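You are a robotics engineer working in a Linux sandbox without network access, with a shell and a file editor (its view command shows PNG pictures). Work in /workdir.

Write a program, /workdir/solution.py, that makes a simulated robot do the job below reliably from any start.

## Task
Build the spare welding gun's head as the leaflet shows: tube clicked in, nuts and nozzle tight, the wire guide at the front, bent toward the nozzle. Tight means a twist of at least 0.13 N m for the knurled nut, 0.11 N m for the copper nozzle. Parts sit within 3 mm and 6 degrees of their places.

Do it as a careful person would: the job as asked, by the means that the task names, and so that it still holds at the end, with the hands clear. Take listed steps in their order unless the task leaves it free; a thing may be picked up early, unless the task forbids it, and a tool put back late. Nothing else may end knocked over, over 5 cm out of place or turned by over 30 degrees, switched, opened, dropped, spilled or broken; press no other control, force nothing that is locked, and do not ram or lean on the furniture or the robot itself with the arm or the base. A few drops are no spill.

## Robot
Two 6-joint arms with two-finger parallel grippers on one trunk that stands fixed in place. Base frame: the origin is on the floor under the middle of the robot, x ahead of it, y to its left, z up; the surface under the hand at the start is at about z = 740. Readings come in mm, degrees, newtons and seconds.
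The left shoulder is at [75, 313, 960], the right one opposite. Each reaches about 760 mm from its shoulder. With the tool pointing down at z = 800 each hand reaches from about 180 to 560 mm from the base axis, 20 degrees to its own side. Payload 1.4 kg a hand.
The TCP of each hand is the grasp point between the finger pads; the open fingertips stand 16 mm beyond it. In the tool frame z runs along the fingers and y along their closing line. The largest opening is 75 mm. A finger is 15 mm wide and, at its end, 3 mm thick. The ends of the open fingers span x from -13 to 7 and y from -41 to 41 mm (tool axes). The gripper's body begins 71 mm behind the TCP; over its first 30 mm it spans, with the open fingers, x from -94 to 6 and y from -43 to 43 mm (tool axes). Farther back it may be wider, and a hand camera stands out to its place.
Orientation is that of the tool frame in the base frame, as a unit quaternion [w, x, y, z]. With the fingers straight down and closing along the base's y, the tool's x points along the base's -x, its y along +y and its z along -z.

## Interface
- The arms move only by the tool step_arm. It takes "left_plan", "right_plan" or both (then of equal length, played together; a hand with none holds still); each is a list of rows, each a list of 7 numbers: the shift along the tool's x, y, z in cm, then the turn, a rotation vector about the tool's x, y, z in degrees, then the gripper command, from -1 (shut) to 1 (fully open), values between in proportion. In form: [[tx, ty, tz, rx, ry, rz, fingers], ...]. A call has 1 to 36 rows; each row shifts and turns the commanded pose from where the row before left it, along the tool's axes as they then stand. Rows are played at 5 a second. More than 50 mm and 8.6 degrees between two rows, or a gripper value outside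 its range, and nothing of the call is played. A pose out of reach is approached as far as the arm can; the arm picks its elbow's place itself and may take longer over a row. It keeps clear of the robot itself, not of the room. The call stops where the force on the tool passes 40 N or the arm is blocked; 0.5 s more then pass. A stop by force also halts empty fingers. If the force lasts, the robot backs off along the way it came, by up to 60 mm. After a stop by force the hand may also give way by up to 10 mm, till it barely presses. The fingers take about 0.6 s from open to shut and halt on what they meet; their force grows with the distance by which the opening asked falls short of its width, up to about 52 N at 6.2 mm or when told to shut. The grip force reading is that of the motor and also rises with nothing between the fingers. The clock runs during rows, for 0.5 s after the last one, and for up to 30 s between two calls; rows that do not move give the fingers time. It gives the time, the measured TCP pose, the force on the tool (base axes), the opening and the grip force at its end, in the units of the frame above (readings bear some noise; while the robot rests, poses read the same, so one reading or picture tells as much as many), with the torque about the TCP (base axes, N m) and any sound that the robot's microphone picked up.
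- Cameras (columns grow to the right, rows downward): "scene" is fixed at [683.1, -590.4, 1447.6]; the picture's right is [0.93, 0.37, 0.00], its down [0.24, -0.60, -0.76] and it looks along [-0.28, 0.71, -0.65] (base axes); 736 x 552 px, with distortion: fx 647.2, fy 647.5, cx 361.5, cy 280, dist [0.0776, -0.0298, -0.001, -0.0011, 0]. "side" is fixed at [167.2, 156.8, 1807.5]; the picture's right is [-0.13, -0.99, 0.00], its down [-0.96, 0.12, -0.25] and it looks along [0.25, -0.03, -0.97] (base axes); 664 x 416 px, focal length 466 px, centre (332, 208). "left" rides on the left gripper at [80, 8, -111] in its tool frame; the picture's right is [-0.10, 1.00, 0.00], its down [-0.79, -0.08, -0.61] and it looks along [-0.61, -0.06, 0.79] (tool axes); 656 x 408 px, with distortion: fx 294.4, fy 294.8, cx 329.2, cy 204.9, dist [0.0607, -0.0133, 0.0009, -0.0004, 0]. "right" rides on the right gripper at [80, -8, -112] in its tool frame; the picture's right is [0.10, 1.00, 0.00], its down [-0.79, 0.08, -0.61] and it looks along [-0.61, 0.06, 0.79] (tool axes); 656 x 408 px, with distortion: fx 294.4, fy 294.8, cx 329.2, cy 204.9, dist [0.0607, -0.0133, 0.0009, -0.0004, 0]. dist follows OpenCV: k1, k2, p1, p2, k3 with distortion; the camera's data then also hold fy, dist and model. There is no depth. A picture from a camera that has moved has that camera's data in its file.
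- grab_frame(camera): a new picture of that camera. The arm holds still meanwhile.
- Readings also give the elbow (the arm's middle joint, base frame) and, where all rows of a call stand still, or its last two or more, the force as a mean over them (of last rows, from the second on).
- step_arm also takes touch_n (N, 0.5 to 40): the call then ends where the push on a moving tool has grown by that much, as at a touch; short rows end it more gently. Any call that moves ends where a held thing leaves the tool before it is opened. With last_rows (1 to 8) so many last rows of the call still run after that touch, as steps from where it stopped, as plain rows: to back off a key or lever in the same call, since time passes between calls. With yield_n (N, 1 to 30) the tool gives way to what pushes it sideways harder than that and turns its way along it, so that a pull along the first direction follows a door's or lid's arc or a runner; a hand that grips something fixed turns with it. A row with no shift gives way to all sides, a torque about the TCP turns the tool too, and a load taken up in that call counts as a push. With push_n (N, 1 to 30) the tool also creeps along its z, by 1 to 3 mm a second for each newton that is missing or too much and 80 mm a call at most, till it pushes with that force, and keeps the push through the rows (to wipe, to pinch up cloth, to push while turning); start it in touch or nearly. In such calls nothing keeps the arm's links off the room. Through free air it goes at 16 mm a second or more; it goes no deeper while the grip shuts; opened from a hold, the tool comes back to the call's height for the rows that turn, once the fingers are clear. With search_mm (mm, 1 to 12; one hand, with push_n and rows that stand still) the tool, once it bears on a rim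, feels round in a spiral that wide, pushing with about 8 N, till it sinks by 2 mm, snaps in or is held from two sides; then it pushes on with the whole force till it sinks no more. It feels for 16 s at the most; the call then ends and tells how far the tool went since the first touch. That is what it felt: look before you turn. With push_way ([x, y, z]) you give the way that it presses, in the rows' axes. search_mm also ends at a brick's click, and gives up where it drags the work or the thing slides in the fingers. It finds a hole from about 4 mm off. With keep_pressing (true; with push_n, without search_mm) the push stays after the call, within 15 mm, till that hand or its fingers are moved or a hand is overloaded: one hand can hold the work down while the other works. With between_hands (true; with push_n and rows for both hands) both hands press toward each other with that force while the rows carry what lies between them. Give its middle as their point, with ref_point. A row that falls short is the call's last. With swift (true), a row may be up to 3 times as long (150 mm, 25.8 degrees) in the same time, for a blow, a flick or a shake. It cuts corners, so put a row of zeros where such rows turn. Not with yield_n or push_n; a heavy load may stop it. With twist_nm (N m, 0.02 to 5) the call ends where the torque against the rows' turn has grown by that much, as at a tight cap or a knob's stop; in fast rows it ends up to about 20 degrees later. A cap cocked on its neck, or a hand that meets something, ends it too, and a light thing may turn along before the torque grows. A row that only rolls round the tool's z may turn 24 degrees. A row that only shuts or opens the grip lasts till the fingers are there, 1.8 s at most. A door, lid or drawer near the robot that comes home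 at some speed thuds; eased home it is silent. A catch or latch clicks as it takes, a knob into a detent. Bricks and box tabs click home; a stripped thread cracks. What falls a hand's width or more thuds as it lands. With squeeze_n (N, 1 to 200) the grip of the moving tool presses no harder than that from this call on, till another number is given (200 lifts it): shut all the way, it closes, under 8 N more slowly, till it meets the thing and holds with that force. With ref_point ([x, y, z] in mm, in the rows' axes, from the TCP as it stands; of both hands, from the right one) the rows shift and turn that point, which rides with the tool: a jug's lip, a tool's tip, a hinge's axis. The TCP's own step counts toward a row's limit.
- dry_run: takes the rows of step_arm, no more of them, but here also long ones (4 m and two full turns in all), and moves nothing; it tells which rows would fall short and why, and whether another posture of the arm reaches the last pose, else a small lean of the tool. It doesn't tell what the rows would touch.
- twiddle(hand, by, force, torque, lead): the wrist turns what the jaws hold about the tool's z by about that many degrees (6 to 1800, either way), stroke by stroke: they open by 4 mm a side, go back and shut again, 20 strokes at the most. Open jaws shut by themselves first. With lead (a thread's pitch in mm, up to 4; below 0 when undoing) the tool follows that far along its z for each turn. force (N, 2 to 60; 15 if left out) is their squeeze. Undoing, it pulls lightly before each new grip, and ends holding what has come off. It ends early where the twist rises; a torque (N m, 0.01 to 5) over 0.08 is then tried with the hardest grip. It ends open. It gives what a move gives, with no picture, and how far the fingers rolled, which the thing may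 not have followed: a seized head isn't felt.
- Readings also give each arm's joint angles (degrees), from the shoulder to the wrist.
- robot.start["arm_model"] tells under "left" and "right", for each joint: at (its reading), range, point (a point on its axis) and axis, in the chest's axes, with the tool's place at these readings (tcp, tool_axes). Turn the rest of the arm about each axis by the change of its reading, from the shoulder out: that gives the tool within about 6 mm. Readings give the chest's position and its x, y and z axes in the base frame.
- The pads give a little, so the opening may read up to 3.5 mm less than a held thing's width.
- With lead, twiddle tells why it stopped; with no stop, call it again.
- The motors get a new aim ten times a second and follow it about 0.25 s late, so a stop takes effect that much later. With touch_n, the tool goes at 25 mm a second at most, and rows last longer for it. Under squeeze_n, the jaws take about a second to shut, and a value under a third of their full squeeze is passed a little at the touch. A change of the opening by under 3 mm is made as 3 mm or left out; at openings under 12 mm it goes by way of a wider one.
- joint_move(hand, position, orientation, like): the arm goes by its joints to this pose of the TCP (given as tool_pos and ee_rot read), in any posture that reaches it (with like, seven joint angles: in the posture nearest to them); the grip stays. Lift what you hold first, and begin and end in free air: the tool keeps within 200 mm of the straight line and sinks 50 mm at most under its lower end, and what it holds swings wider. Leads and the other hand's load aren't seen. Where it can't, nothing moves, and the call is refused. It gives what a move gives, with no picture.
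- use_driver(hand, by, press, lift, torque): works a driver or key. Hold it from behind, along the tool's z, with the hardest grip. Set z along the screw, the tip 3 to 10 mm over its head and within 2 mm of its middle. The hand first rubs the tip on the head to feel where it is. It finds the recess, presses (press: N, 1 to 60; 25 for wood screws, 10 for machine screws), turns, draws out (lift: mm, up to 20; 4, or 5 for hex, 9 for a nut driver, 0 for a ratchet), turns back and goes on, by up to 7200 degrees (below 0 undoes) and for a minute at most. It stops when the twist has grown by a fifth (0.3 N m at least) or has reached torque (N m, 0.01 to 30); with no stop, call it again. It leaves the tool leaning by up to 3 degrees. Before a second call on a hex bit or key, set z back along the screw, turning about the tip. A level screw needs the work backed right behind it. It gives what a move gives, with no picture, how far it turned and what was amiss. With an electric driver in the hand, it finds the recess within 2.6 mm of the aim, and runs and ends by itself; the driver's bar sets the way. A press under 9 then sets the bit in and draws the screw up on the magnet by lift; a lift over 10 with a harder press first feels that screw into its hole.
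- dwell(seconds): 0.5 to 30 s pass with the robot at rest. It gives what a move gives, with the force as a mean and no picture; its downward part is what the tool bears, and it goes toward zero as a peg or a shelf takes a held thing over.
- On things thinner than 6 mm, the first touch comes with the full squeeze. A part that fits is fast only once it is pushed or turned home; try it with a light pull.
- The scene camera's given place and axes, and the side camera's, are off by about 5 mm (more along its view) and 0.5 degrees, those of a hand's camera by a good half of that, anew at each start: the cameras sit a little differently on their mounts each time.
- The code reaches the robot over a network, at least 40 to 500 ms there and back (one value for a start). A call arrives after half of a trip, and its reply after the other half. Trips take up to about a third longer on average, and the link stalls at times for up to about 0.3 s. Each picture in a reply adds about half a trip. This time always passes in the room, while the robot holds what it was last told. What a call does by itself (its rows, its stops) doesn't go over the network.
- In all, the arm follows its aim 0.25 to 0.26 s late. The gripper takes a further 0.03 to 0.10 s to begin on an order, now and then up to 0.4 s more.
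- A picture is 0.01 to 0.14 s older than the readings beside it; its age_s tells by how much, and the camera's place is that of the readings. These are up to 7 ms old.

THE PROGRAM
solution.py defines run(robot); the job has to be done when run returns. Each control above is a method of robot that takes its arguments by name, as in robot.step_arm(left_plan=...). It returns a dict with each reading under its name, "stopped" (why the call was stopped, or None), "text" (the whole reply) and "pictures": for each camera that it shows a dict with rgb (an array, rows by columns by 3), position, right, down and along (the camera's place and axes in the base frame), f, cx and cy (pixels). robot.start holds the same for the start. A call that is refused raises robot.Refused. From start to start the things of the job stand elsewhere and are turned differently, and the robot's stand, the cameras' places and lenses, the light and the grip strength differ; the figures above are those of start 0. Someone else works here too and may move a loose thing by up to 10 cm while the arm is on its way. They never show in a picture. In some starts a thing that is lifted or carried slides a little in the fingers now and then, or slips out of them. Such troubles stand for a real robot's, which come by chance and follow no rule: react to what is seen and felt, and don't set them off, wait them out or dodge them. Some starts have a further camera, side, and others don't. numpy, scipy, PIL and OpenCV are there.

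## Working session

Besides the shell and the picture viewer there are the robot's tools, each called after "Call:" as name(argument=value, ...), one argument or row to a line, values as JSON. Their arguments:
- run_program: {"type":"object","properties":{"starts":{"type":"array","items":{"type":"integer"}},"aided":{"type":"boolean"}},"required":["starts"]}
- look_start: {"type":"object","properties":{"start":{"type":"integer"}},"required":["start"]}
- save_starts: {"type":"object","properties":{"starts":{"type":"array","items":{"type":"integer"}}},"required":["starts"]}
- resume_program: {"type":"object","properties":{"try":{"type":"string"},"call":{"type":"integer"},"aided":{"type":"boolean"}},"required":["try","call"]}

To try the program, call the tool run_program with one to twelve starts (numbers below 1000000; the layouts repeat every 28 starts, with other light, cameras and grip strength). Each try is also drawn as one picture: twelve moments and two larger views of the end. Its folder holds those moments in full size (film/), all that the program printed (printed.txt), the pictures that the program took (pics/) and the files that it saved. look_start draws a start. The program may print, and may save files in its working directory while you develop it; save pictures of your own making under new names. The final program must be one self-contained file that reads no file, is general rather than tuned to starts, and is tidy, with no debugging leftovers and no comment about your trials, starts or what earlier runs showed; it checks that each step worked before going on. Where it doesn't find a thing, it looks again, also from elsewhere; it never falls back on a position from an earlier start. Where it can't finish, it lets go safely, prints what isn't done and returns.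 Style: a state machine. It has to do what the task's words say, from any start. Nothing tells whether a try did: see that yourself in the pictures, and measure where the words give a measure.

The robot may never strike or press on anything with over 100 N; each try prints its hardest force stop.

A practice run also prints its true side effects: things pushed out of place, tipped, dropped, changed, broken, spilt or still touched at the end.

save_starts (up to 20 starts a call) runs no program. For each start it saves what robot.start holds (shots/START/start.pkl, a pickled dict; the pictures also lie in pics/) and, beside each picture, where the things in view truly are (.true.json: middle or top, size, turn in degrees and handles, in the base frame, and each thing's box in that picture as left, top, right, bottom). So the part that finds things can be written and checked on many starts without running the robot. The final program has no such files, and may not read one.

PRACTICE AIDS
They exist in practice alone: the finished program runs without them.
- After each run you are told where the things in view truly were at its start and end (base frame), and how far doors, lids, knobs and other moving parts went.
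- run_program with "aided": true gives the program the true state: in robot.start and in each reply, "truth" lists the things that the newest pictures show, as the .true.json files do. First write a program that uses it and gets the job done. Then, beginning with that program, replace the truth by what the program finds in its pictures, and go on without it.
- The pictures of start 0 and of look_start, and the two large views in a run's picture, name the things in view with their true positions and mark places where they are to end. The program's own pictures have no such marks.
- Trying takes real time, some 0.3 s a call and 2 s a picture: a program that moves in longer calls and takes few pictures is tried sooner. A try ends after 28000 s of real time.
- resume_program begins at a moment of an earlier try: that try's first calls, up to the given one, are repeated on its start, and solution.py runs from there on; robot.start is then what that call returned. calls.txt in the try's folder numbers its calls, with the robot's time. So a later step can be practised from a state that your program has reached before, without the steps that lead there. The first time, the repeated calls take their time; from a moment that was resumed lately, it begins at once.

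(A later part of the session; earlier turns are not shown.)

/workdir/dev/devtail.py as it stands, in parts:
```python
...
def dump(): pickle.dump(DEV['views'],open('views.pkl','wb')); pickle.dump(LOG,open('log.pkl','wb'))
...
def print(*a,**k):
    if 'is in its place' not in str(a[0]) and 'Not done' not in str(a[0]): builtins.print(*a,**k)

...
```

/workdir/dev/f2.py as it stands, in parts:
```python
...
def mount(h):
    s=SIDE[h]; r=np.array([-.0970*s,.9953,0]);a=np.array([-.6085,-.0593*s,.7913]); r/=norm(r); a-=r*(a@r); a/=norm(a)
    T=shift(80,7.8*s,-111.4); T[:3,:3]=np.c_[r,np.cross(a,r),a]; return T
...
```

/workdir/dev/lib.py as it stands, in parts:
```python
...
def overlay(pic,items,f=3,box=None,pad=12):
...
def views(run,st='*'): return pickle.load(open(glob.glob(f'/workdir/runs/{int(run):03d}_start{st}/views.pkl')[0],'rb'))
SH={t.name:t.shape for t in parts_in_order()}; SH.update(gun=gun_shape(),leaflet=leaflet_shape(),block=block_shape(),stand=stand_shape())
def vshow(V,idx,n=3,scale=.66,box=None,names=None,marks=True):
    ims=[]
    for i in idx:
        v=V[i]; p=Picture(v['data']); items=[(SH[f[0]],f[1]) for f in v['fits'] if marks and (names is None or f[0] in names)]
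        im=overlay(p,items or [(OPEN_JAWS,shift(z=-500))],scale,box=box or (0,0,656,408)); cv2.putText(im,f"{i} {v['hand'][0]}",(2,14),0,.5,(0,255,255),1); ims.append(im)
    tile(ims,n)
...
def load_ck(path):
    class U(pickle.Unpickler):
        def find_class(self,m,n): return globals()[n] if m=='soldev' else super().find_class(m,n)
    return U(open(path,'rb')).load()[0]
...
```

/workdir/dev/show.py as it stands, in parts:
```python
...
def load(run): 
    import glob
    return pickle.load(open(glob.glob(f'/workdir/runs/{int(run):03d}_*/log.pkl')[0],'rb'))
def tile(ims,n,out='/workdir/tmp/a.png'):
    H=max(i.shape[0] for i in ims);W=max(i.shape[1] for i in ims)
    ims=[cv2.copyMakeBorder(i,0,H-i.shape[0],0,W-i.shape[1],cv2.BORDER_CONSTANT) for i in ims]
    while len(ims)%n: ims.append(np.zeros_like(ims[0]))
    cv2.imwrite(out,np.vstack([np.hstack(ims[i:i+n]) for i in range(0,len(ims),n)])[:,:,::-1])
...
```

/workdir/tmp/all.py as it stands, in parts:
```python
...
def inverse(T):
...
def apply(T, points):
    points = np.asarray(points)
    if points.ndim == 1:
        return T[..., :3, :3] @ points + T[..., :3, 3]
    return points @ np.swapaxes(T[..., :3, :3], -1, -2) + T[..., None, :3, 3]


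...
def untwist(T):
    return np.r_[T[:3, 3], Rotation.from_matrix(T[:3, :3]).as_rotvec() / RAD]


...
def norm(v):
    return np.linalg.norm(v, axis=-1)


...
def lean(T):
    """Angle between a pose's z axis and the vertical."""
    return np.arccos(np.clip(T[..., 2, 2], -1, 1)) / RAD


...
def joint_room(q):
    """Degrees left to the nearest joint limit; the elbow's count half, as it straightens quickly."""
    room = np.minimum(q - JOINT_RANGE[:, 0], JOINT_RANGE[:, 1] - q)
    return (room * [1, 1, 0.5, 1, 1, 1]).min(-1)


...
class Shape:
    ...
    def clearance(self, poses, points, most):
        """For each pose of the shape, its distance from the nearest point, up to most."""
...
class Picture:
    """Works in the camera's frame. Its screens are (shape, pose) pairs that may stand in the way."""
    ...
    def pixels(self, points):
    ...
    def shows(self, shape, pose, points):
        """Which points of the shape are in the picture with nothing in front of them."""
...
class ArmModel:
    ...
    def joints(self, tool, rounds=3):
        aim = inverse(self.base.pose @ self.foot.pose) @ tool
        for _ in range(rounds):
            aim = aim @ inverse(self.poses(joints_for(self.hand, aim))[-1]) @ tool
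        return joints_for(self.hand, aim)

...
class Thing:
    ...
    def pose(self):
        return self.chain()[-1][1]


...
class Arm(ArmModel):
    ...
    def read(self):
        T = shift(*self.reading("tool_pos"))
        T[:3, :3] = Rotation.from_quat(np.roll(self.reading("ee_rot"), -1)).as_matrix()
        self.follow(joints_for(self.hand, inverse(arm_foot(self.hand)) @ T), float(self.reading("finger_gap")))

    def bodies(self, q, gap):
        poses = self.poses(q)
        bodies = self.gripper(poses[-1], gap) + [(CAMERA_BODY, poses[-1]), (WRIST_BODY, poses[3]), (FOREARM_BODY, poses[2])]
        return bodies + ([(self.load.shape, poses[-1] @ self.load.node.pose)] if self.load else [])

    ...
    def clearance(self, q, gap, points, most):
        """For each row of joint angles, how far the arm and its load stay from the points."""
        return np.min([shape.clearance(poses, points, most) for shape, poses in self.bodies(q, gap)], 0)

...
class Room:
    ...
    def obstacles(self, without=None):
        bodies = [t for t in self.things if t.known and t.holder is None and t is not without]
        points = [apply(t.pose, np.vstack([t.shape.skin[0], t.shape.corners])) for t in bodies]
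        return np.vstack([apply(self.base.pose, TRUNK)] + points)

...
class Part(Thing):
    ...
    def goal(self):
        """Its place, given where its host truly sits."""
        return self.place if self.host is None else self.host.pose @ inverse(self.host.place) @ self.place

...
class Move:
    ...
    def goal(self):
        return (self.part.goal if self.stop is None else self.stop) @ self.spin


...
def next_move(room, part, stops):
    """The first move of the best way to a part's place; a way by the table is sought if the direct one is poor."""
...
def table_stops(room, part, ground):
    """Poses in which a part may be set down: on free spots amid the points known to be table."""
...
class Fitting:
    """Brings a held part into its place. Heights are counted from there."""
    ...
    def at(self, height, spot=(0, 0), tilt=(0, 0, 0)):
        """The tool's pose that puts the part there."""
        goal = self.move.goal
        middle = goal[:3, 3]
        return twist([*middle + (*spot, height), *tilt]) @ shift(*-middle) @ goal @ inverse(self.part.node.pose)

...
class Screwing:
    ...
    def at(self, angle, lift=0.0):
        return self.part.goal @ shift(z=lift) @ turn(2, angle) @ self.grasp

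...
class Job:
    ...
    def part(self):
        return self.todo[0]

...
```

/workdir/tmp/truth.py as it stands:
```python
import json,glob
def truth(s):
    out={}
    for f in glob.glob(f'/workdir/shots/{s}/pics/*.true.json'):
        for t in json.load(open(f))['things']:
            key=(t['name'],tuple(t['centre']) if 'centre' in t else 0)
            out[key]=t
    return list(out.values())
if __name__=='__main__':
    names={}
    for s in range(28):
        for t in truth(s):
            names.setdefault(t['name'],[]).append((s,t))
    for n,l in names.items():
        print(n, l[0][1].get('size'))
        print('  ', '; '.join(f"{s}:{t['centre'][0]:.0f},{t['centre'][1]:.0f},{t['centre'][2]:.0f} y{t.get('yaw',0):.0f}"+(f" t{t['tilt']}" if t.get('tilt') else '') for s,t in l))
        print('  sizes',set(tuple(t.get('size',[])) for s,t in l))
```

View /workdir/tmp/a.png

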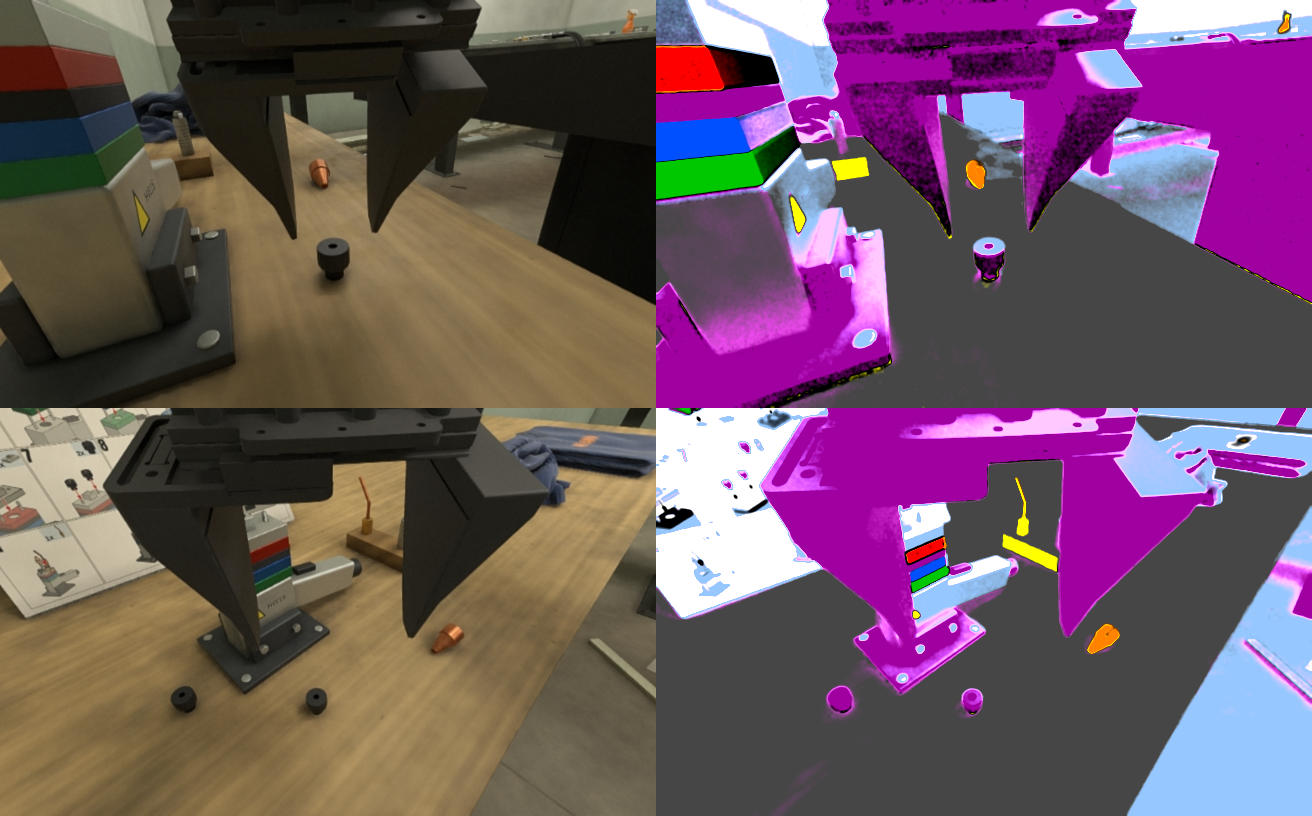

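```bash
cd /workdir/dev; cat > q2.py <<'EOF'
exec(open('/workdir/dev/lib.py').read())
V=views(46,31)
for i in range(97,112):
    print(i,V[i]['call'],[(f[0][:4],f[2],round(float(f[3]),2),round(float(f[4]),2),f[7].round(1).tolist()) for f in V[i]['fits'] if f[0]=='wire guide'])
vshow(V,[98,99,100,101,104,105,108,110,111],3,.66,names=['wire guide'])
EOF
python q2.py
```

```text
97 534 [('wire', np.True_, 0.87, 0.87, [-0.1, 2.6, -1.5, -0.2, -0.1, -0.6])]
98 537 [('wire', np.True_, 0.88, 0.83, [-1.2, 2.0, -0.6, 0.2, 0.0, -0.3])]
99 545 [('wire', np.True_, 0.87, 0.89, [0.1, -1.6, 0.8, 0.1, -0.5, 0.2])]
100 547 [('wire', np.True_, 0.87, 0.91, [0.2, -1.1, 0.4, -0.5, -0.6, 0.2])]
101 554 [('wire', np.False_, 0.4, 0.11, [3.6, 6.0, 0.3, -0.1, 0.0, -7.6]), ('wire', np.True_, 0.65, 0.87, [4.4, -2.6, 4.0, -2.6, -3.5, -7.7])]
102 556 [('wire', np.False_, 0.52, 0.69, [0.3, -0.0, -2.7, -0.7, -0.5, 0.1])]
103 562 [('wire', np.True_, 0.67, 0.84, [0.7, -1.9, -2.3, -5.2, 6.4, 0.5])]
104 564 [('wire', np.True_, 0.65, 0.79, [0.2, -1.7, -0.9, -5.6, 0.2, -0.2])]
105 567 [('wire', np.True_, 0.61, 0.7, [-0.3, -0.1, -0.2, -0.2, 0.3, -0.2])]
106 569 [('wire', np.True_, 0.62, 0.71, [1.4, 0.4, -0.6, -0.1, 0.6, -0.3])]
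107 577 [('wire', np.True_, 0.81, 0.96, [-7.2, -1.0, 5.5, -1.0, 11.3, -0.2])]
108 584 [('wire', np.True_, 0.58, 0.77, [-0.8, 1.2, -5.8, 1.5, 0.0, 0.1])]
109 587 [('wire', np.True_, 0.62, 0.79, [0.6, -0.1, 0.0, -0.2, 0.1, 0.2])]
110 595 [('wire', np.True_, 0.82, 0.89, [-1.3, -0.7, -0.5, -0.3, 0.2, 0.0])]
111 597 [('wire', np.True_, 0.81, 0.9, [1.3, -0.4, -0.0, -0.2, -0.1, 0.2])]
```

View /workdir/tmp/a.png

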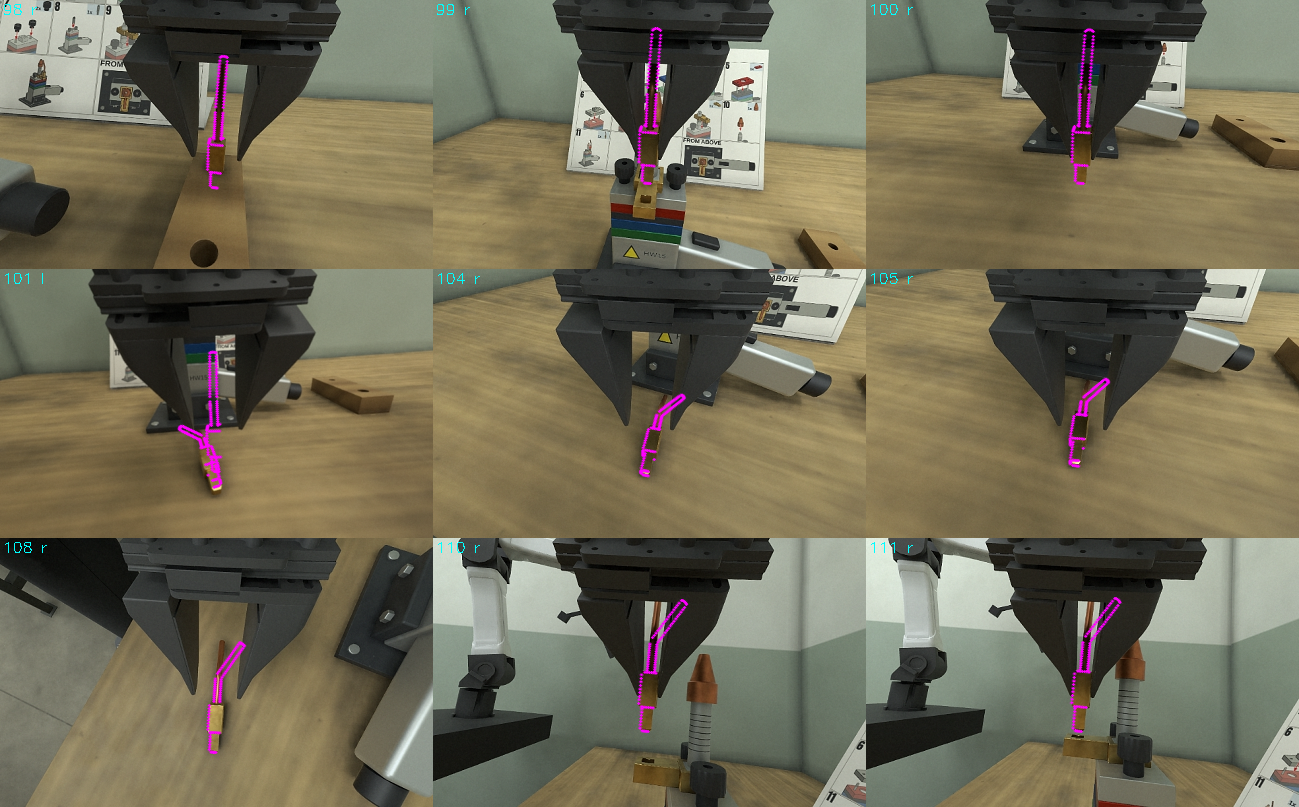

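```bash
cd /workdir/dev; cat > q3.py <<'EOF'
exec(open('/workdir/dev/lib.py').read())
job=load_ck('/workdir/runs/046_start31/ck_10.pkl'); room=job.room; part=job.part
m=next_move(room,part,table_stops(room,part,job.lookout.ground)); arm=m.arm
print(arm.hand,m.grasp[:3,3],180-lean(m.goal@m.grasp),m.opening,m.release,m.stop is None)
V=views(46,31)
part.holder=arm; arm.load=part; arm.gap=12
for name,node in (('planned',inverse(m.grasp)),('seen',arm.mount.pose@V[99]['fits'][-1][1]),('seen2',arm.mount.pose@V[100]['fits'][-1][1])):
    part.node.pose=node; F=Fitting(job.lookout,m)
    q=arm.joints(np.array([F.at(h) for h in (0,part.rise+10)])); pts=room.obstacles()
    print(name,untwist(m.grasp@node),q,joint_room(q),[sh.clearance(p,pts,5) for sh,p in arm.bodies(q,arm.gap)[:-1]])
L=pickle.load(open('/workdir/runs/046_start31/log.pkl','rb'))
for e in L:
    if 534<=e['call']<=546: print(e['call'],e['name'],e['q'][1],e['cmd'][1],e['tool'][1][:3,3])
EOF
python q3.py; cd ..; grep -h -A1 "PLAN wire guide" runs/04[2-6]_start*/trace.txt | grep width
```

```text
right [-0.   -3.64 34.59] 28.259915575423406 31.0 31.0 True
planned [-0. -0.  0.  0.  0.  0.] [[ 42.39  40.2   66.45  48.3  108.42  41.22]
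 [ 42.34  40.2   60.08  54.65 108.4   41.17]] [21.22 18.04] [array([5., 5.]), array([-2.06,  4.36]), array([-1.36,  4.8 ]), array([5., 5.]), array([5., 5.]), array([5., 5.])]
seen [ 0.14 -3.02 -0.34 -0.34 -0.5   0.13] [[ 42.11  40.11  66.66  47.57 108.23  41.13]
 [ 42.05  40.08  60.33  53.92 108.21  41.08]] [21.33 18.16] [array([5., 5.]), array([-2.05,  3.32]), array([-2.13,  3.12]), array([5., 5.]), array([5., 5.]), array([5., 5.])]
seen2 [ 0.15 -2.53 -0.73 -0.91 -0.57  0.21] [[ 42.29  39.42  67.86  46.62 108.64  41.27]
 [ 42.24  39.32  61.65  52.91 108.62  41.21]] [21.93 18.83] [array([5., 5.]), array([-1.33,  4.46]), array([-2.08,  4.12]), array([5., 5.]), array([5., 5.]), array([5., 5.])]
534 grab_frame [ 8.82 34.73 97.83 16.99 94.41  9.88] [ 9.18 34.94 98.03 16.34 94.74 10.62] [252.72  31.96  79.78]
535 step_arm [ 9.15 37.1  96.85 15.26 94.62 10.49] [ 9.18 34.94 98.03 16.34 94.74 10.62] [249.23  37.83  68.99]
536 step_arm [ 9.13 39.04 95.96 14.49 94.76 10.8 ] [ 9.37 37.23 97.03 14.88 95.01 11.24] [249.12  41.44  59.13]
537 grab_frame [ 9.13 39.04 95.96 14.49 94.76 10.8 ] [ 9.22 39.24 96.05 13.96 95.07 11.28] [249.12  41.44  59.13]
538 step_arm [ 9.14 41.25 94.36 13.87 94.77 10.81] [ 9.22 39.24 96.05 13.96 95.07 11.28] [249.14  47.24  50.08]
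539 step_arm [ 9.02 41.93 93.97 13.59 94.74 10.81] [ 9.16 41.26 94.75 13.08 95.07 11.19] [249.82  49.05  46.97]
540 step_arm [ 8.89 42.55 93.91 12.39 94.66 10.69] [ 9.03 42.05 94.45 12.43 95.03 11.03] [250.19  52.51  43.72]
541 step_arm [ 8.87 42.54 93.88 12.42 94.59 10.44] [ 8.98 42.88 94.13 11.78 95.   10.84] [250.38  52.63  43.92]
542 step_arm [ 8.87 39.01 91.01 20.05 94.73 10.45] [ 8.98 42.88 94.13 11.78 95.   10.84] [250.84  49.43  77.43]
543 step_arm [ 8.77 37.86 90.74 20.24 94.54 10.36] [ 8.93 38.17 91.04 19.57 94.98 10.8 ] [250.51  53.03  87.91]
544 step_arm [ 42.36  40.14  57.74  56.94 108.3   40.5 ] [ 8.88 37.18 90.93 19.68 94.85 10.74] [ -0.02 -40.6  205.9 ]
545 grab_frame [ 42.36  40.14  57.74  56.94 108.3   40.5 ] [ 42.33  40.48  57.2   56.85 108.66  41.02] [ -0.02 -40.6  205.9 ]
546 step_arm [ 49.91  29.97 107.7   19.71 110.65  48.83] [ 42.33  40.48  57.2   56.85 108.66  41.02] [  21.43 -138.47   65.31]
  right width 13 open 31 skew 0 tilt 30->30 tcp [-0.0 -7.7 41.4] FIT at [250.2 54.5 8.0] lean 0
  right width 13 open 31 skew 0 tilt 36->36 tcp [-0.0 -7.5 38.9] FIT at [250.3 54.9 7.8] lean 0
  right width 13 open 31 skew 0 tilt 32->32 tcp [-0.0 -7.0 39.4] FIT at [250.5 55.2 8.0] lean 0
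  right width 13 open 31 skew 0 tilt 44->44 tcp [-0.0 -4.2 33.5] FIT at [250.0 54.8 8.1] lean 0
  left width 13 open 31 skew 0 tilt 30->30 tcp [-0.0 -3.3 41.7] FIT at [250.0 55.1 8.0] lean 0
  right width 13 open 31 skew 0 tilt 28->28 tcp [-0.0 -7.4 41.7] FIT at [249.6 55.1 7.9] lean 0
  right width 13 open 31 tilt 32->32 tcp [-0.0 -3.8 34.3] FIT at [250.0 54.9 8.0] lean 0
  right width 13 open 31 tilt 28->28 tcp [-0.0 -3.6 34.6] FIT at [250.1 55.0 8.0] lean 0
  left width 13 open 31 tilt 32->32 tcp [-0.0 -1.7 30.9] FIT at [20.0 -135.0 -0.9] lean 0
  left width 13 open 31 tilt 10->10 tcp [-15.4 0.0 27.3] STAGE [-160.0 -120.0] at [20.4 -153.6 6.2] lean 90
  right width 13 open 31 tilt 10->10 tcp [15.4 -0.0 27.3] STAGE [185.0 -120.0] at [23.3 -159.0 6.2] lean 90
  right width 13 open 31 tilt 30->60 tcp [14.9 -0.0 38.3] FIT at [185.0 -120.0 6.2] lean 90
  right width 13 open 31 tilt 30->60 tcp [14.9 -0.0 38.3] FIT at [20.0 -135.0 6.2] lean 90
  right width 13 open 31 tilt 30->61 tcp [14.9 -0.0 38.3] FIT at [20.0 -135.0 6.2] lean 90
  right width 13 open 31 tilt 28->29 tcp [-0.0 -7.4 41.7] FIT at [249.8 54.9 7.9] lean 0
  right width 13 open 31 tilt 28->28 tcp [-0.0 -7.4 41.7] FIT at [250.3 54.9 7.9] lean 0
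  right width 13 open 31 tilt 44->44 tcp [-0.0 -6.3 35.6] FIT at [250.1 54.7 8.0] lean 0
  right width 13 open 31 tilt 32->32 tcp [-0.0 -3.8 34.3] FIT at [250.0 55.4 7.9] lean 0
  right width 13 open 31 tilt 44->44 tcp [-0.0 -6.3 35.6] FIT at [250.3 54.7 8.1] lean 0
```

```bash
cd /workdir; grep -B14 -A22 "TROUBLE" runs/046_start39/trace.txt | cut -c1-200; echo ------; grep -B6 -A12 "TROUBLE" runs/046_start28/trace.txt | cut -c1-200
```

```text
  screwing left arc 105.0 tilt 50 tip 12.0
  [295] glance tool-in-goal [1.2 -2.2 -20.5 -0.4 -0.0 0.1] goal moved [0.0 0.0 0.0]  q0.88 c0.89 n45; seal q0.82 c0.72 n40; focu q0.89 c0.92 n30
  [297] glance tool-in-goal [2.9 -1.2 -16.2 -0.2 -0.3 0.5] goal moved [0.0 0.0 0.0]  q0.88 c0.90 n42; seal q0.85 c0.75 n35; focu q0.89 c0.93 n34
  [302] stroke 0.1 -> 105 False calls 2 gap 18.4 M 0.09 F [-8.8 0.6 -0.3] off [-1.4 -0.9 1.2]
  [305] stroke 0.1 -> 105 False calls 3 gap 18.1 M 0.06 F [-9.1 0.7 0.9] off [2.3 -0.8 -0.8]
  [308] stroke 0.1 -> 105 False calls 3 gap 18.4 M 0.07 F [-4.1 0.8 1.1] off [0.8 -0.5 -1.1]
  [311] stroke 0.1 -> 105 False calls 3 gap 18.4 M 0.0 F [-2.8 -0.3 -0.9] off [1.1 -0.6 -0.1]
  [314] stroke 0.1 -> 105 False calls 3 gap 18.1 M 0.0 F [-2.2 0.4 0.6] off [1.6 -0.2 -0.4]
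  [317] stroke 0.1 -> 105 False calls 3 gap 18.4 M 0.08 F [4.4 -0.4 0.5] off [0.8 0.1 -0.6]
  [320] stroke 0.1 -> 105 False calls 3 gap 18.1 M 0.02 F [-4.2 0.2 -0.9] off [0.8 -0.5 -0.4]
  [323] stroke 0.1 -> 105 False calls 3 gap 18.6 M 0.05 F [-2.4 0.1 -0.2] off [1.1 -0.4 -0.4]
  [327] stroke 0.1 -> 105 False calls 4 gap 18.1 M 0.0 F [-3.2 0.4 0.2] off [1.0 -0.7 -1.2]
  [330] stroke 0.1 -> 105 False calls 3 gap 18.6 M 0.03 F [-4.8 1.9 1.0] off [1.0 -1.1 -0.2]
  [333] stroke 0.1 -> 105 False calls 3 gap 18.1 M 0.13 F [-9.6 0.5 -0.8] off [-0.4 -0.2 -1.5]
[337] TROUBLE the knurled nut is not between the fingers v95 fron q0.84 c0.98 n143; cove q0.88 c0.90 n42; seal q0.85 c0.75 n35; focu q0.89 c0.93 n34
[337] t=609 RECOVER knurled nut
[340] t=613 CHECK knurled nut
  inspect [-0.5 -0.2 1.6 0.1 -0.2 0.0] v96 q0.83 c0.93 
== checkpoint 5s call 341 t=613.3 real=1030
[341] t=613 SCREW knurled nut
  screwing left arc 105.0 tilt 50 tip 12.0
  [346] glance tool-in-goal [-2.0 -1.5 -22.0 -0.1 -0.6 -0.1] goal moved [0.0 0.0 0.0]  q0.88 c0.90 n44; seal q0.79 c0.72 n42; focu q0.89 c0.92 n24
  [351] stroke 0.1 -> 105 False calls 2 gap 18.1 M 0.04 F [-9.1 0.6 0.8] off [-2.1 -0.7 -0.7]
  [354] stroke 0.1 -> 105 False calls 3 gap 18.6 M 0.01 F [-1.9 -0.4 0.4] off [1.2 0.5 -0.1]
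  [357] stroke 0.1 -> 105 False calls 3 gap 18.1 M 0.04 F [1.0 -0.6 -0.1] off [0.6 0.1 -0.6]
  [361] stroke 0.1 -> 105 False calls 4 gap 18.6 M 0.06 F [-7.3 1.8 -0.6] off [0.8 -0.2 -0.1]
  [364] stroke 0.1 -> 105 False calls 3 gap 18.1 M -0.01 F [-3.3 -0.6 0.1] off [0.8 -0.2 -1.2]
  [367] stroke 0.1 -> 105 False calls 3 gap 18.6 M 0.09 F [-9.0 1.2 0.2] off [1.4 -0.3 -0.8]
  [370] stroke 0.1 -> 105 False calls 3 gap 18.1 M -0.02 F [-5.0 0.2 -0.6] off [1.4 -0.3 -0.6]
  [373] stroke 0.1 -> 105 False calls 3 gap 18.6 M 0.02 F [-3.6 1.1 0.4] off [0.6 -0.1 -0.7]
  [376] stroke 0.1 -> 105 False calls 3 gap 18.1 M 0.02 F [-6.9 1.3 -1.0] off [1.0 0.1 -0.8]
   [381] stopped: stopped in row 16 (left hand): the torque grew by the amount asked (c=m)
  [381] stroke 0.1 -> 103 True calls 5 gap 18.4 M -0.06 F [4.6 0.0 1.8] off [-0.1 -0.3 -2.3]
   [384] stopped: stopped in row 6 (left hand): the torque grew by the amount asked (c=m)
  [384] stroke 0.2 -> 28 True calls 3 gap 18.1 M -0.1 F [-2.1 1.4 0.1] off [-0.6 0.9 0.6]
   [388] stopped: stopped in row 3 (left hand): the torque grew by the amount asked (c=m)
  [388] stroke 0.15 -> 1 True calls 4 gap 18.1 M -0.01 F [-3.3 3.2 -2.3] off [-1.5 0.6 0.8]
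------
  [496] eased  off [1.1 0.1 4.7] rot [-0.3 1.3 -4.3] lead [-1.3 -0.2 4.0] F [0.4 1.4 -0.9] 
[497] t=1079 CHECK copper nozzle
  inspect [-0.8 -0.1 2.6 0.0 -0.6 0.0] v104 q0.82 c0.91 
== checkpoint 9s call 498 t=1078.6 real=1867
[498] t=1079 SCREW copper nozzle
  screwing left arc 120.0 tilt 40 tip -1.5
[500] TROUBLE the right arm did not get to its goal v104 guid q0.85 c0.68 n84; gun q0.86 c0.92 n78; knur q0.79 c0.96 n65; fron q0.88 c0.92 n56; scal q0.81 c0.91 n32; copp q0.82 c0.91 n89; copp q0.83 c
[500] t=1085 RECOVER copper nozzle
[503] t=1089 CHECK copper nozzle
  inspect [-0.1 0.1 4.1 -0.2 0.4 0.0] v106 q0.81 c0.84 
== checkpoint 9s call 507 t=1094.2 real=1886
[507] t=1094 SCREW copper nozzle
  screwing left arc 120.0 tilt 40 tip -1.5
  [512] glance tool-in-goal [2.2 -2.4 -19.7 0.0 -0.2 0.1] goal moved [-0.0 0.0 0.0]  q0.79 c0.96 n73; fron q0.85 c0.97 n72; scal q0.86 c1.00 n54
  [514] glance tool-in-goal [1.2 -0.6 -17.8 -0.3 -0.2 0.2] goal moved [-0.0 0.0 0.1]  q0.81 c0.94 n73; fron q0.85 c0.98 n71; scal q0.86 c1.00 n54
  [519] stroke 0.1 -> 120 False calls 2 gap 19.9 M 0.09 F [-9.0 2.0 -1.4] off [-2.1 0.7 -1.6]
  [523] stroke 0.1 -> 120 False calls 4 gap 20.7 M 0.04 F [-3.1 0.5 -1.4] off [0.0 0.0 -0.8]
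  [526] stroke 0.1 -> 120 False calls 3 gap 20.4 M 0.09 F [-3.9 0.5 -2.0] off [1.1 0.2 -0.2]
  [530] stroke 0.1 -> 120 False calls 4 gap 19.6 M 0.05 F [2.6 -0.2 -0.3] off [1.4 -0.4 -0.3]
```

```bash
cd /workdir; python - <<'EOF'
import pickle,numpy as np
np.set_printoptions(precision=1,suppress=True,linewidth=200)
L=pickle.load(open('runs/046_start39/log.pkl','rb'))
for e in L:
    if 330<=e['call']<=340:
        t=dict(l.split(': ',1) for l in e['text'].split('\n') if ': ' in l)
        print(e['call'],e['name'],e['kw'],e['q'][0],e['tool'][0][:3,3],t['t'],t['left_finger_gap'],t['left_finger_force'],t['left_wrist_force'])
L=pickle.load(open('runs/046_start28/log.pkl','rb'))
for e in L:
    if 496<=e['call']<=509:
        t=dict(l.split(': ',1) for l in e['text'].split('\n') if ': ' in l)
        print(e['call'],e['name'],e['q'][1],e['cmd'][1],e['tool'][1][:3,3],t['t'],t['right_finger_gap'],t['right_wrist_force'])
        if e['call'] in (499,500): print(e['text'][:300])
EOF
sed -n 1,8p runs/046_start28/calls.txt; sed -n 497,503p runs/046_start28/calls.txt | cut -c1-300
```

```text
330 step_arm {'twist_nm': 0.1} [ 12.8  43.9  68.8  41.8  47.7 -49.8] [-32.1  -3.1 166. ] 588.6 18.6 56.7 [-4.8, 1.9, 1.0]
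331 step_arm {} [ 32.1  44.1  68.1  43.2 131.6  51.4] [-22.1  -7.8 165.6] 593.0 31.6 0.1 [-2.2, 3.6, -1.0]
332 step_arm {'squeeze_n': 200} [ 32.1  44.3  67.6  43.5 131.7  51.3] [-21.9  -7.  165.8] 594.2 18.1 57.5 [-2.0, 2.8, -0.4]
333 step_arm {'twist_nm': 0.1} [ 12.6  44.   68.8  41.7  47.8 -49.8] [-33.6  -2.2 164.7] 601.8 18.1 56.9 [-9.6, 0.5, -0.8]
334 step_arm {} [ 32.9  43.2  68.3  47.  130.8  50.5] [-21.2 -23.3 166.7] 606.1 30.8 0.1 [-7.5, 2.3, 2.4]
335 step_arm {} [ 33.   43.6  67.7  47.3 131.3  50.8] [-20.9 -22.5 166.5] 607.0 30.5 0.0 [-7.8, -1.2, 5.9]
336 step_arm {} [ 33.   43.7  67.7  47.1 131.3  50.6] [-21.1 -21.8 165.7] 607.9 30.5 0.1 [-17.0, 3.4, 7.3]
337 step_arm {'squeeze_n': 200} [ 33.2  44.4  67.7  44.2 130.   51.8] [-10.  -15.2 161. ] 609.2 0.0 39.5 [-9.2, -1.4, 2.3]
338 joint_move {'hand': 'left', 'position': [538.4000000000001, 83.20000000000002, 896.0], 'orientation': [0.3681006893096728, -0.21805964747149087, 0.8962451565800729, 0.11703201263378188], 'like': [33.19181269093349, 44.43697621667134, 0.0, 67.6995096942453, 44.24994262706099, 130.02831363506456, 51.832660171054954]} [ 33.3  44.3  67.8  44.8 129.6  51.6] [ -9.3 -18.1 160.3] 610.2 0.0 39.6 [-6.1, 5.0, -1.2]
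339 step_arm {} [ 33.3  44.4  67.6  44.8 129.7  51.6] [ -9.3 -17.4 160.5] 611.5 0.0 39.7 [-0.7, 1.0, 0.6]
340 step_arm {} [ 33.2  44.1  62.6  50.  130.   51.6] [ -9.5 -15.4 185.8] 613.3 0.0 39.0 [0.9, 0.0, -0.6]
496 step_arm [ 23.1  49.8  67.5  36.9  31.2 117.8] [ 24.   43.9  83.9  15.4  35.8 131.4] [ 11.2   1.7 215.4] 1076.5 21.0 [0.4, 1.4, -0.9]
497 step_arm [ 19.2  50.   60.6  50.   32.2 110.8] [ 24.1  41.8  81.8  19.5  35.8 131.4] [ 44.2  14.6 236.5] 1078.6 39.8 [-3.0, -0.4, 0.9]
1 2.5 s step_arm
2 4.7 s step_arm
3 4.8 s grab_frame
4 10.3 s step_arm
5 10.4 s grab_frame
6 14.4 s step_arm
7 14.6 s grab_frame
8 17.9 s step_arm
497 1078.6 s step_arm
498 1078.8 s grab_frame
499 1084.0 s step_arm
500 1084.9 s joint_move
501 1085.8 s joint_move
502 1087.1 s step_arm
503 1089.4 s step_armTraceback (most recent call last):
  File "<stdin>", line 12, in <module>
KeyError: 't'
```

```bash
cd /workdir; python - <<'EOF'
import pickle,numpy as np
np.set_printoptions(precision=1,suppress=True,linewidth=200)
L=pickle.load(open('runs/046_start28/log.pkl','rb'))
for e in L:
    if 484<=e['call']<=509:
        t=dict(l.split(': ',1) for l in e['text'].split('\n') if ': ' in l)
        print(e['call'],e['name'],e['q'][1],e['cmd'][1],e['tool'][1][:3,3],t.get('right_joint angles'),t.get('right_wrist_force'))
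        if e['call'] in (495,499): print(e['text'][:200],'...',e['text'][-400:])
EOF
awk '/checkpoint 9 /{p=1} /checkpoint 9s/{p=0} p' runs/046_start28/trace.txt | cut -c1-170
```

```text
484 step_arm [ 23.1  54.1  53.4  54.7  31.6 108.8] [ 17.8  15.9 156.  -41.  110.5  22.6] [ 12.5   0.2 235.3] [23.1, 54.1, 0.0, 53.3, 54.9, 31.6, 108.8] [2.9, 1.4, -0.2]
485 grab_frame [ 23.1  54.1  53.4  54.7  31.6 108.8] [ 23.4  54.6  51.9  54.8  31.1 109.5] [ 12.5   0.2 235.3] None None
486 step_arm [ 23.6  55.8  52.7  53.5  31.6 109.3] [ 23.4  54.6  51.9  54.8  31.1 109.5] [  7.5   0.1 223.6] [23.6, 56.0, 0.0, 52.3, 53.8, 31.6, 109.3] [1.5, 0.0, 0.1]
487 grab_frame [ 23.6  55.8  52.7  53.5  31.6 109.3] [ 23.5  56.   52.4  52.4  30.8 109.9] [  7.5   0.1 223.6] None None
488 step_arm [ 23.3  55.6  53.2  52.5  31.1 109.3] [ 23.5  56.   52.4  52.4  30.8 109.9] [  8.6   2.1 225. ] [23.3, 55.5, 0.0, 53.3, 52.4, 31.2, 109.3] [-6.7, -1.6, 0.2]
489 grab_frame [ 23.3  55.6  53.2  52.5  31.1 109.3] [ 23.2  55.9  53.   51.7  30.6 109.9] [  8.6   2.1 225. ] None None
490 step_arm [ 23.2  56.   52.7  52.7  31.  109.5] [ 23.2  55.9  53.   51.7  30.6 109.9] [  8.6   3.1 223.2] [23.2, 55.8, 0.0, 53.1, 52.2, 31.0, 109.7] [-0.1, -0.3, 1.1]
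491 grab_frame [ 23.2  56.   52.7  52.7  31.  109.5] [ 23.1  56.2  52.7  52.1  30.5 109.8] [  8.6   3.1 223.2] None None
492 step_arm [ 23.1  56.1  52.2  53.8  31.1 108.9] [ 23.1  56.2  52.7  52.1  30.5 109.8] [  9.2   1.6 223.8] [23.1, 56.0, 0.0, 52.6, 53.4, 31.1, 109.2] [-4.7, -1.6, -1.2]
493 grab_frame [ 23.1  56.1  52.2  53.8  31.1 108.9] [ 23.   56.3  52.3  52.9  30.7 109.3] [  9.2   1.6 223.8] None None
494 step_arm [ 23.   56.4  53.9  51.7  30.9 108.9] [ 23.   56.3  52.3  52.9  30.7 109.3] [  9.6   2.2 214.9] [23.0, 56.6, 0.0, 53.6, 52.0, 30.9, 108.8] [2.4, 0.6, 1.2]
495 step_arm [ 22.9  50.4  68.   35.3  29.6 117.6] [ 22.9  56.8  53.8  51.2  30.7 109.2] [ 11.3   1.8 213.2] [22.9, 50.4, 0.0, 68.0, 35.3, 29.5, 117.6] [1.9, 1.8, 3.3]
t: 1074.2
left_tool_pos: [316.4, 394.4, 1053.9]
left_ee_rot: [0.229, -0.176, 0.957, 0.042]
left_wrist_force: [1.0, 0.0, 0.4]
left_moment: [-0.04, 0.02, -0.03]
left_finger_gap: 36.1
left_finger_force:  ... , 0.654, 0.35]
right_wrist_force: [1.9, 1.8, 3.3]
right_moment: [-0.14, 0.13, 0.12]
right_finger_gap: 21.0
right_finger_force: 52.0
right_joint angles: [22.9, 50.4, 0.0, 68.0, 35.3, 29.5, 117.6]
right_elbow: [265.9, -213.0, 1127.9]
right joints allow a turn about the tool's z of: [0.0, -240.0]
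chest position: [-0.2, 0.1, 960.1]
chest axes: [[1.0, 0.0, 0.0001], [0.0, 1.0, 0.0], [-0.0001, 0.0, 1.0]]
496 step_arm [ 23.1  49.8  67.5  36.9  31.2 117.8] [ 24.   43.9  83.9  15.4  35.8 131.4] [ 11.2   1.7 215.4] [23.1, 49.8, 0.0, 67.4, 37.2, 31.2, 117.7] [0.4, 1.4, -0.9]
497 step_arm [ 19.2  50.   60.6  50.   32.2 110.8] [ 24.1  41.8  81.8  19.5  35.8 131.4] [ 44.2  14.6 236.5] [19.2, 50.0, 0.0, 60.5, 50.0, 32.2, 110.8] [-3.0, -0.4, 0.9]
498 grab_frame [ 19.2  50.   60.6  50.   32.2 110.8] [ 20.   41.1  78.   30.7  34.6 123.7] [ 44.2  14.6 236.5] None None
499 step_arm [-19.9   0.4  88.   64.4  87.7  -6.1] [ 20.   41.1  78.   30.7  34.6 123.7] [ 473.4 -123.   309.6] [-19.8, 0.5, 0.0, 87.9, 64.5, 87.8, -6.1] [1.6, -0.3, 0.8]
t: 1084.0
left_tool_pos: [316.2, 394.8, 1053.9]
left_ee_rot: [0.229, -0.176, 0.957, 0.042]
left_wrist_force: [-0.2, -0.7, 0.1]
left_moment: [0.01, -0.03, 0.03]
left_finger_gap: 36.1
left_finger_force: ... 0.112, 0.965, -0.034]
right_wrist_force: [1.6, -0.3, 0.8]
right_moment: [0.05, 0.01, -0.05]
right_finger_gap: 39.8
right_finger_force: 0.1
right_joint angles: [-19.8, 0.5, 0.0, 87.9, 64.5, 87.8, -6.1]
right_elbow: [80.9, -307.1, 1223.9]
right joints allow a turn about the tool's z of: [130.0, -110.0]
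chest position: [-0.1, 0.1, 960.1]
chest axes: [[1.0, 0.0, 0.0], [0.0, 1.0, 0.0], [0.0, 0.0, 1.0]]
500 joint_move [-19.8   0.4  88.   64.6  87.7  -6. ] [-20. -12. 100.  65.  90.   0.] [ 472.5 -123.5  309.4] [-19.8, 0.4, 0.0, 88.1, 64.5, 87.8, -6.0] [0.0, 0.2, 0.0]
501 joint_move [-19.7   0.4  88.   64.5  87.8  -6. ] [-19.8   0.4  88.   64.6  87.7  -6. ] [ 472.5 -123.5  309.4] [-19.8, 0.4, 0.0, 88.1, 64.5, 87.8, -6.0] [-0.4, 0.6, -0.2]
502 step_arm [-19.7   0.4  88.   64.5  87.8  -6. ] [-19.8   0.4  88.   64.6  87.7  -6. ] [ 472.5 -123.5  309.4] [-19.8, 0.4, 0.0, 88.1, 64.5, 87.8, -6.0] [0.1, 1.2, -1.2]
503 step_arm [-19.7   0.4  88.   64.5  87.8  -6. ] [-19.8   0.4  88.   64.6  87.7  -6. ] [ 472.6 -123.5  309.4] [-19.8, 0.4, 0.0, 88.1, 64.5, 87.8, -6.0] [-0.1, 0.7, -0.6]
504 grab_frame [-19.7   0.4  88.   64.5  87.8  -6. ] [-19.8   0.4  88.   64.6  87.7  -6. ] [ 472.6 -123.5  309.4] None None
505 step_arm [-20.  -11.4  99.1  65.3  89.6  -0.5] [-19.8   0.4  88.   64.6  87.7  -6. ] [ 455.7 -176.2  306.7] [-20.0, -11.4, 0.0, 99.2, 65.3, 89.7, -0.5] [-0.9, 0.3, -1.6]
506 step_arm [-20.1 -11.4  99.2  65.2  89.7  -0.3] [-20. -12. 100.  65.  90.   0.] [ 456.1 -176.5  306.4] [-20.0, -11.5, 0.0, 99.2, 65.3, 89.8, -0.3] [1.1, 0.0, 1.9]
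507 grab_frame [-20.1 -11.4  99.2  65.2  89.7  -0.3] [-20. -12. 100.  65.  90.   0.] [ 456.1 -176.5  306.4] None None
508 step_arm [-20.1 -11.5  99.3  65.2  89.7  -0.3] [-20. -12. 100.  65.  90.   0.] [ 456.  -176.5  306.4] [-20.0, -11.5, 0.0, 99.3, 65.3, 89.8, -0.3] [0.6, -0.4, 1.4]
509 grab_frame [-20.1 -11.5  99.3  65.2  89.7  -0.3] [-20. -12. 100.  65.  90.   0.] [ 456.  -176.5  306.4] None None
== checkpoint 9 call 472 t=1031.8 real=1777
[472] t=1032 NEXT_PART copper nozzle
[472] t=1032 PLAN copper nozzle
  right width 22 open 40 tilt 48->60 tcp [0.0 9.4 14.7] FIT at [303.7 -83.8 14.4] lean 108
[472] t=1032 APPROACH copper nozzle
   v97 gun q0.88 c0.85 n40; copp q0.84 c0.98 n89
[475] t=1043 TAKE copper nozzle
  [478] glance tool-in-goal [-12.9 1.1 -14.0 -0.0 0.5 -0.2] goal moved [0.1 -0.1 -0.0] v98 copp q0.84 c0.97 n91
[483] t=1052 FIT copper nozzle
  [487] hover  off [-2.1 -1.9 4.4] rot [-0.2 -0.5 0.2] lead [-1.2 2.7 2.4] F [1.5 0.0 0.1] v100 copp q0.83 c0.97 n63 
  [489] hover  off [-1.6 -0.8 5.7] rot [0.4 0.2 0.1] lead [-0.8 2.1 0.6] F [-6.7 -1.6 0.2] v101 copp q0.81 c0.96 n62 
  [491] hover  off [-1.5 0.4 4.5] rot [0.0 0.3 -0.1] lead [-0.1 1.3 0.8] F [-0.1 -0.3 1.1] v102 copp q0.80 c0.96 n64 
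  [493] hover  off [-0.7 -0.6 5.0] rot [-0.0 0.1 0.1] lead [-0.1 2.1 -0.1] F [-4.7 -1.6 -1.2] v103 copp q0.82 c0.96 n62 
  [494] land   off [-0.1 0.1 -4.0] rot [0.1 0.3 0.1] lead [-0.1 1.9 -1.6] F [2.4 0.6 1.2] 
  [495] turned off [0.8 0.1 2.8] rot [-0.3 3.0 -3.7] lead [-0.8 0.3 -17.7] F [1.9 1.8 3.3] 
  [496] eased  off [1.1 0.1 4.7] rot [-0.3 1.3 -4.3] lead [-1.3 -0.2 4.0] F [0.4 1.4 -0.9] 
[497] t=1079 CHECK copper nozzle
  inspect [-0.8 -0.1 2.6 0.0 -0.6 0.0] v104 q0.82 c0.91 
```

```bash
cd /workdir/dev; cat > q4.py <<'EOF'
exec(open('/workdir/dev/lib.py').read())
import collections
R=collections.defaultdict(list)
for d in sorted(glob.glob('/workdir/runs/04[2-6]_start*')):
    V=pickle.load(open(d+'/views.pkl','rb'))
    for i,v in enumerate(V):
        for f in v['fits']: R[f[0]].append((float(f[3]),float(f[4]),f[6],bool(f[2]),d[-11:],i))
pickle.dump(dict(R),open('/workdir/tmp/qc.pkl','wb'))
for n,r in R.items():
    a=np.array([x[:3] for x in r]); g=(a[:,0]>.7)&(a[:,2]>=25)
    print(n,len(r),'c pct for q>.7',np.percentile(a[g,1],[0,1,5,25,50]).round(2))
    low=[x for x in r if x[0]>.62 and x[1]<.42 and x[2]>=25]
    if n in('knurled nut','seal frame','copper nozzle','cover glass','focus lens','collimator lens'):
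        for x in sorted(low,key=lambda x:-x[0])[:14]: print('     ',round(x[0],2),round(x[1],2),*x[2:])
EOF
python q4.py
```

```text
gun 1705 c pct for q>.7 [0.   0.15 0.41 0.69 0.85]
stand 20 c pct for q>.7 [0.63 0.64 0.68 0.69 0.74]
collimator lens 1422 c pct for q>.7 [0.02 0.4  0.61 0.81 0.87]
      0.89 0.16 25 False 046_start33 85
      0.89 0.32 35 False /043_start5 81
      0.89 0.4 28 False /043_start4 52
      0.89 0.24 33 False 046_start33 88
      0.89 0.35 28 False /043_start4 54
      0.89 0.39 28 False /043_start4 55
      0.88 0.4 26 False /043_start4 53
      0.86 0.36 33 False /043_start4 36
      0.86 0.41 32 True 046_start37 83
      0.85 0.38 44 False 046_start37 72
      0.84 0.02 49 False /043_start4 56
      0.82 0.22 31 False 046_start43 38
      0.76 0.34 69 False /042_start7 2
      0.68 0.42 140 True 043_start22 2
focus lens 1282 c pct for q>.7 [0.01 0.21 0.53 0.78 0.84]
      0.88 0.19 33 False /043_start4 41
      0.88 0.4 33 True /043_start1 76
      0.87 0.34 33 False /043_start4 44
      0.87 0.41 28 True /043_start1 77
      0.87 0.4 46 False /043_start2 56
      0.86 0.41 53 True 046_start39 87
      0.86 0.08 34 False 046_start37 83
      0.84 0.24 39 False /043_start5 80
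      0.84 0.01 35 False 046_start33 83
      0.84 0.36 54 False /043_start5 81
      0.83 0.01 36 False 046_start33 87
      0.83 0.01 36 False 046_start33 86
      0.83 0.07 63 False 046_start33 88
      0.83 0.02 42 False 046_start33 85
seal frame 1183 c pct for q>.7 [0.48 0.54 0.59 0.64 0.7 ]
      0.63 0.0 37 False /043_start1 87
cover glass 1176 c pct for q>.7 [0.03 0.28 0.38 0.62 0.73]
      0.89 0.38 28 False 043_start15 59
      0.89 0.28 27 False 046_start43 49
      0.89 0.38 34 False 043_start15 52
      0.89 0.27 28 False 046_start43 51
      0.89 0.34 27 False 046_start43 48
      0.89 0.3 32 False 046_start43 50
      0.89 0.38 25 False 046_start33 66
      0.88 0.24 34 False 046_start43 45
      0.88 0.3 25 False 046_start28 72
      0.88 0.27 43 False 046_start38 8
      0.88 0.35 28 False 046_start28 74
      0.88 0.34 50 False /043_start2 58
      0.88 0.31 34 False 046_start33 54
      0.88 0.31 45 False /043_start2 57
front plate 1515 c pct for q>.7 [0.33 0.61 0.71 0.86 0.92]
knurled nut 2564 c pct for q>.7 [0.27 0.53 0.81 0.91 0.95]
      0.88 0.4 37 True 046_start33 7
      0.85 0.4 82 True 046_start41 51
      0.85 0.28 82 False 046_start38 65
      0.84 0.29 82 False 046_start38 63
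      0.84 0.3 82 False 046_start38 67
      0.83 0.4 84 True 046_start41 53
      0.81 0.27 83 False 046_start38 61
      0.81 0.39 84 False 046_start41 52
      0.72 0.32 91 True 043_start15 67
      0.72 0.32 91 True 043_start15 67
      0.66 0.33 80 True 043_start15 72
      0.66 0.33 80 True 043_start15 72
      0.63 0.34 83 False 043_start15 67
guide arm 1336 c pct for q>.7 [0.03 0.17 0.39 0.68 0.8 ]
scale tube 1089 c pct for q>.7 [0.   0.07 0.28 0.52 0.76]
wire guide 385 c pct for q>.7 [0.47 0.58 0.67 0.78 0.84]
copper nozzle 723 c pct for q>.7 [0.49 0.63 0.79 0.87 0.91]
```

```bash
cd /workdir/dev; cat > q5.py <<'EOF'
exec(open('/workdir/dev/lib.py').read())
ims=[]
def tones(rgb):
    logs = np.log(cv2.GaussianBlur(rgb.astype(np.float32), (0, 0), 0.9) + 6)
    t = np.dstack([logs[..., 0] - logs[..., 1], logs[..., 2] - logs[..., 1], logs.mean(2)])
    wood = (np.abs(t[..., 0] - 0.2) < 0.17) & (np.abs(t[..., 1] + 0.42) < 0.16) & (t[..., 2] > 3.9)
    return t-(np.median(t[wood], 0) if wood.sum() > 2000 else (0.2, -0.41, 4.8))
for run,st,i in ((46,38,61),(46,41,51),(46,41,52),(43,15,67),(43,15,72),(46,33,7)):
    v=views(run,st)[i]; p=Picture(v['data']); T=tones(p.rgb); sh=SH['knurled nut']
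    for f in [f for f in v['fits'] if f[0]=='knurled nut' and f[4]<.45][:1]:
        pts,nrm,_=sh.skin; sight=inverse(f[1])[:3,3]-pts; fa=(nrm*sight).sum(1)/norm(sight); seen=(fa>.1)&p.shows(sh,f[1],pts+.3*nrm)
        x,y=p.pixels(apply(f[1],pts[seen])).round().astype(int).T; top=nrm[seen][:,2]>.9
        print(run,st,i,round(f[3],2),round(f[4],2),'side',np.percentile(T[y,x][~top],[15,50,85],axis=0).T.round(2).tolist(),'top',np.median(T[y,x][top],0) if top.any() else '')
        ims.append(overlay(p,[(sh,f[1])],300,pad=25))
tile(ims,3)
EOF
python q5.py
```

```text
46 38 61 0.81 0.27 side [[-0.04, -0.01, 0.02], [-0.07, -0.02, 0.04], [-1.83, -1.52, -0.91]] top [-0.14  0.29 -0.26]
46 41 51 0.85 0.4 side [[-0.04, -0.02, 0.01], [-0.03, 0.02, 0.06], [-1.75, -1.47, -0.83]] top [-0.15  0.3  -0.28]
46 41 52 0.81 0.39 side [[-0.07, -0.02, 0.01], [-0.06, 0.01, 0.07], [-1.81, -1.58, -1.08]] top [-0.15  0.3  -0.28]
43 15 67 0.72 0.32 side [[-0.17, -0.16, -0.13], [0.27, 0.29, 0.32], [-0.67, -0.22, 0.28]] top [-0.13  0.28  0.19]
43 15 72 0.66 0.33 side [[-0.17, -0.16, -0.13], [0.27, 0.29, 0.31], [-0.69, -0.05, 0.23]] top [-0.13  0.28  0.17]
46 33 7 0.87 0.45 side [[-0.04, -0.02, 0.0], [-0.02, 0.04, 0.09], [-1.48, -1.28, -0.6]] top [-0.14  0.29 -0.35]
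```

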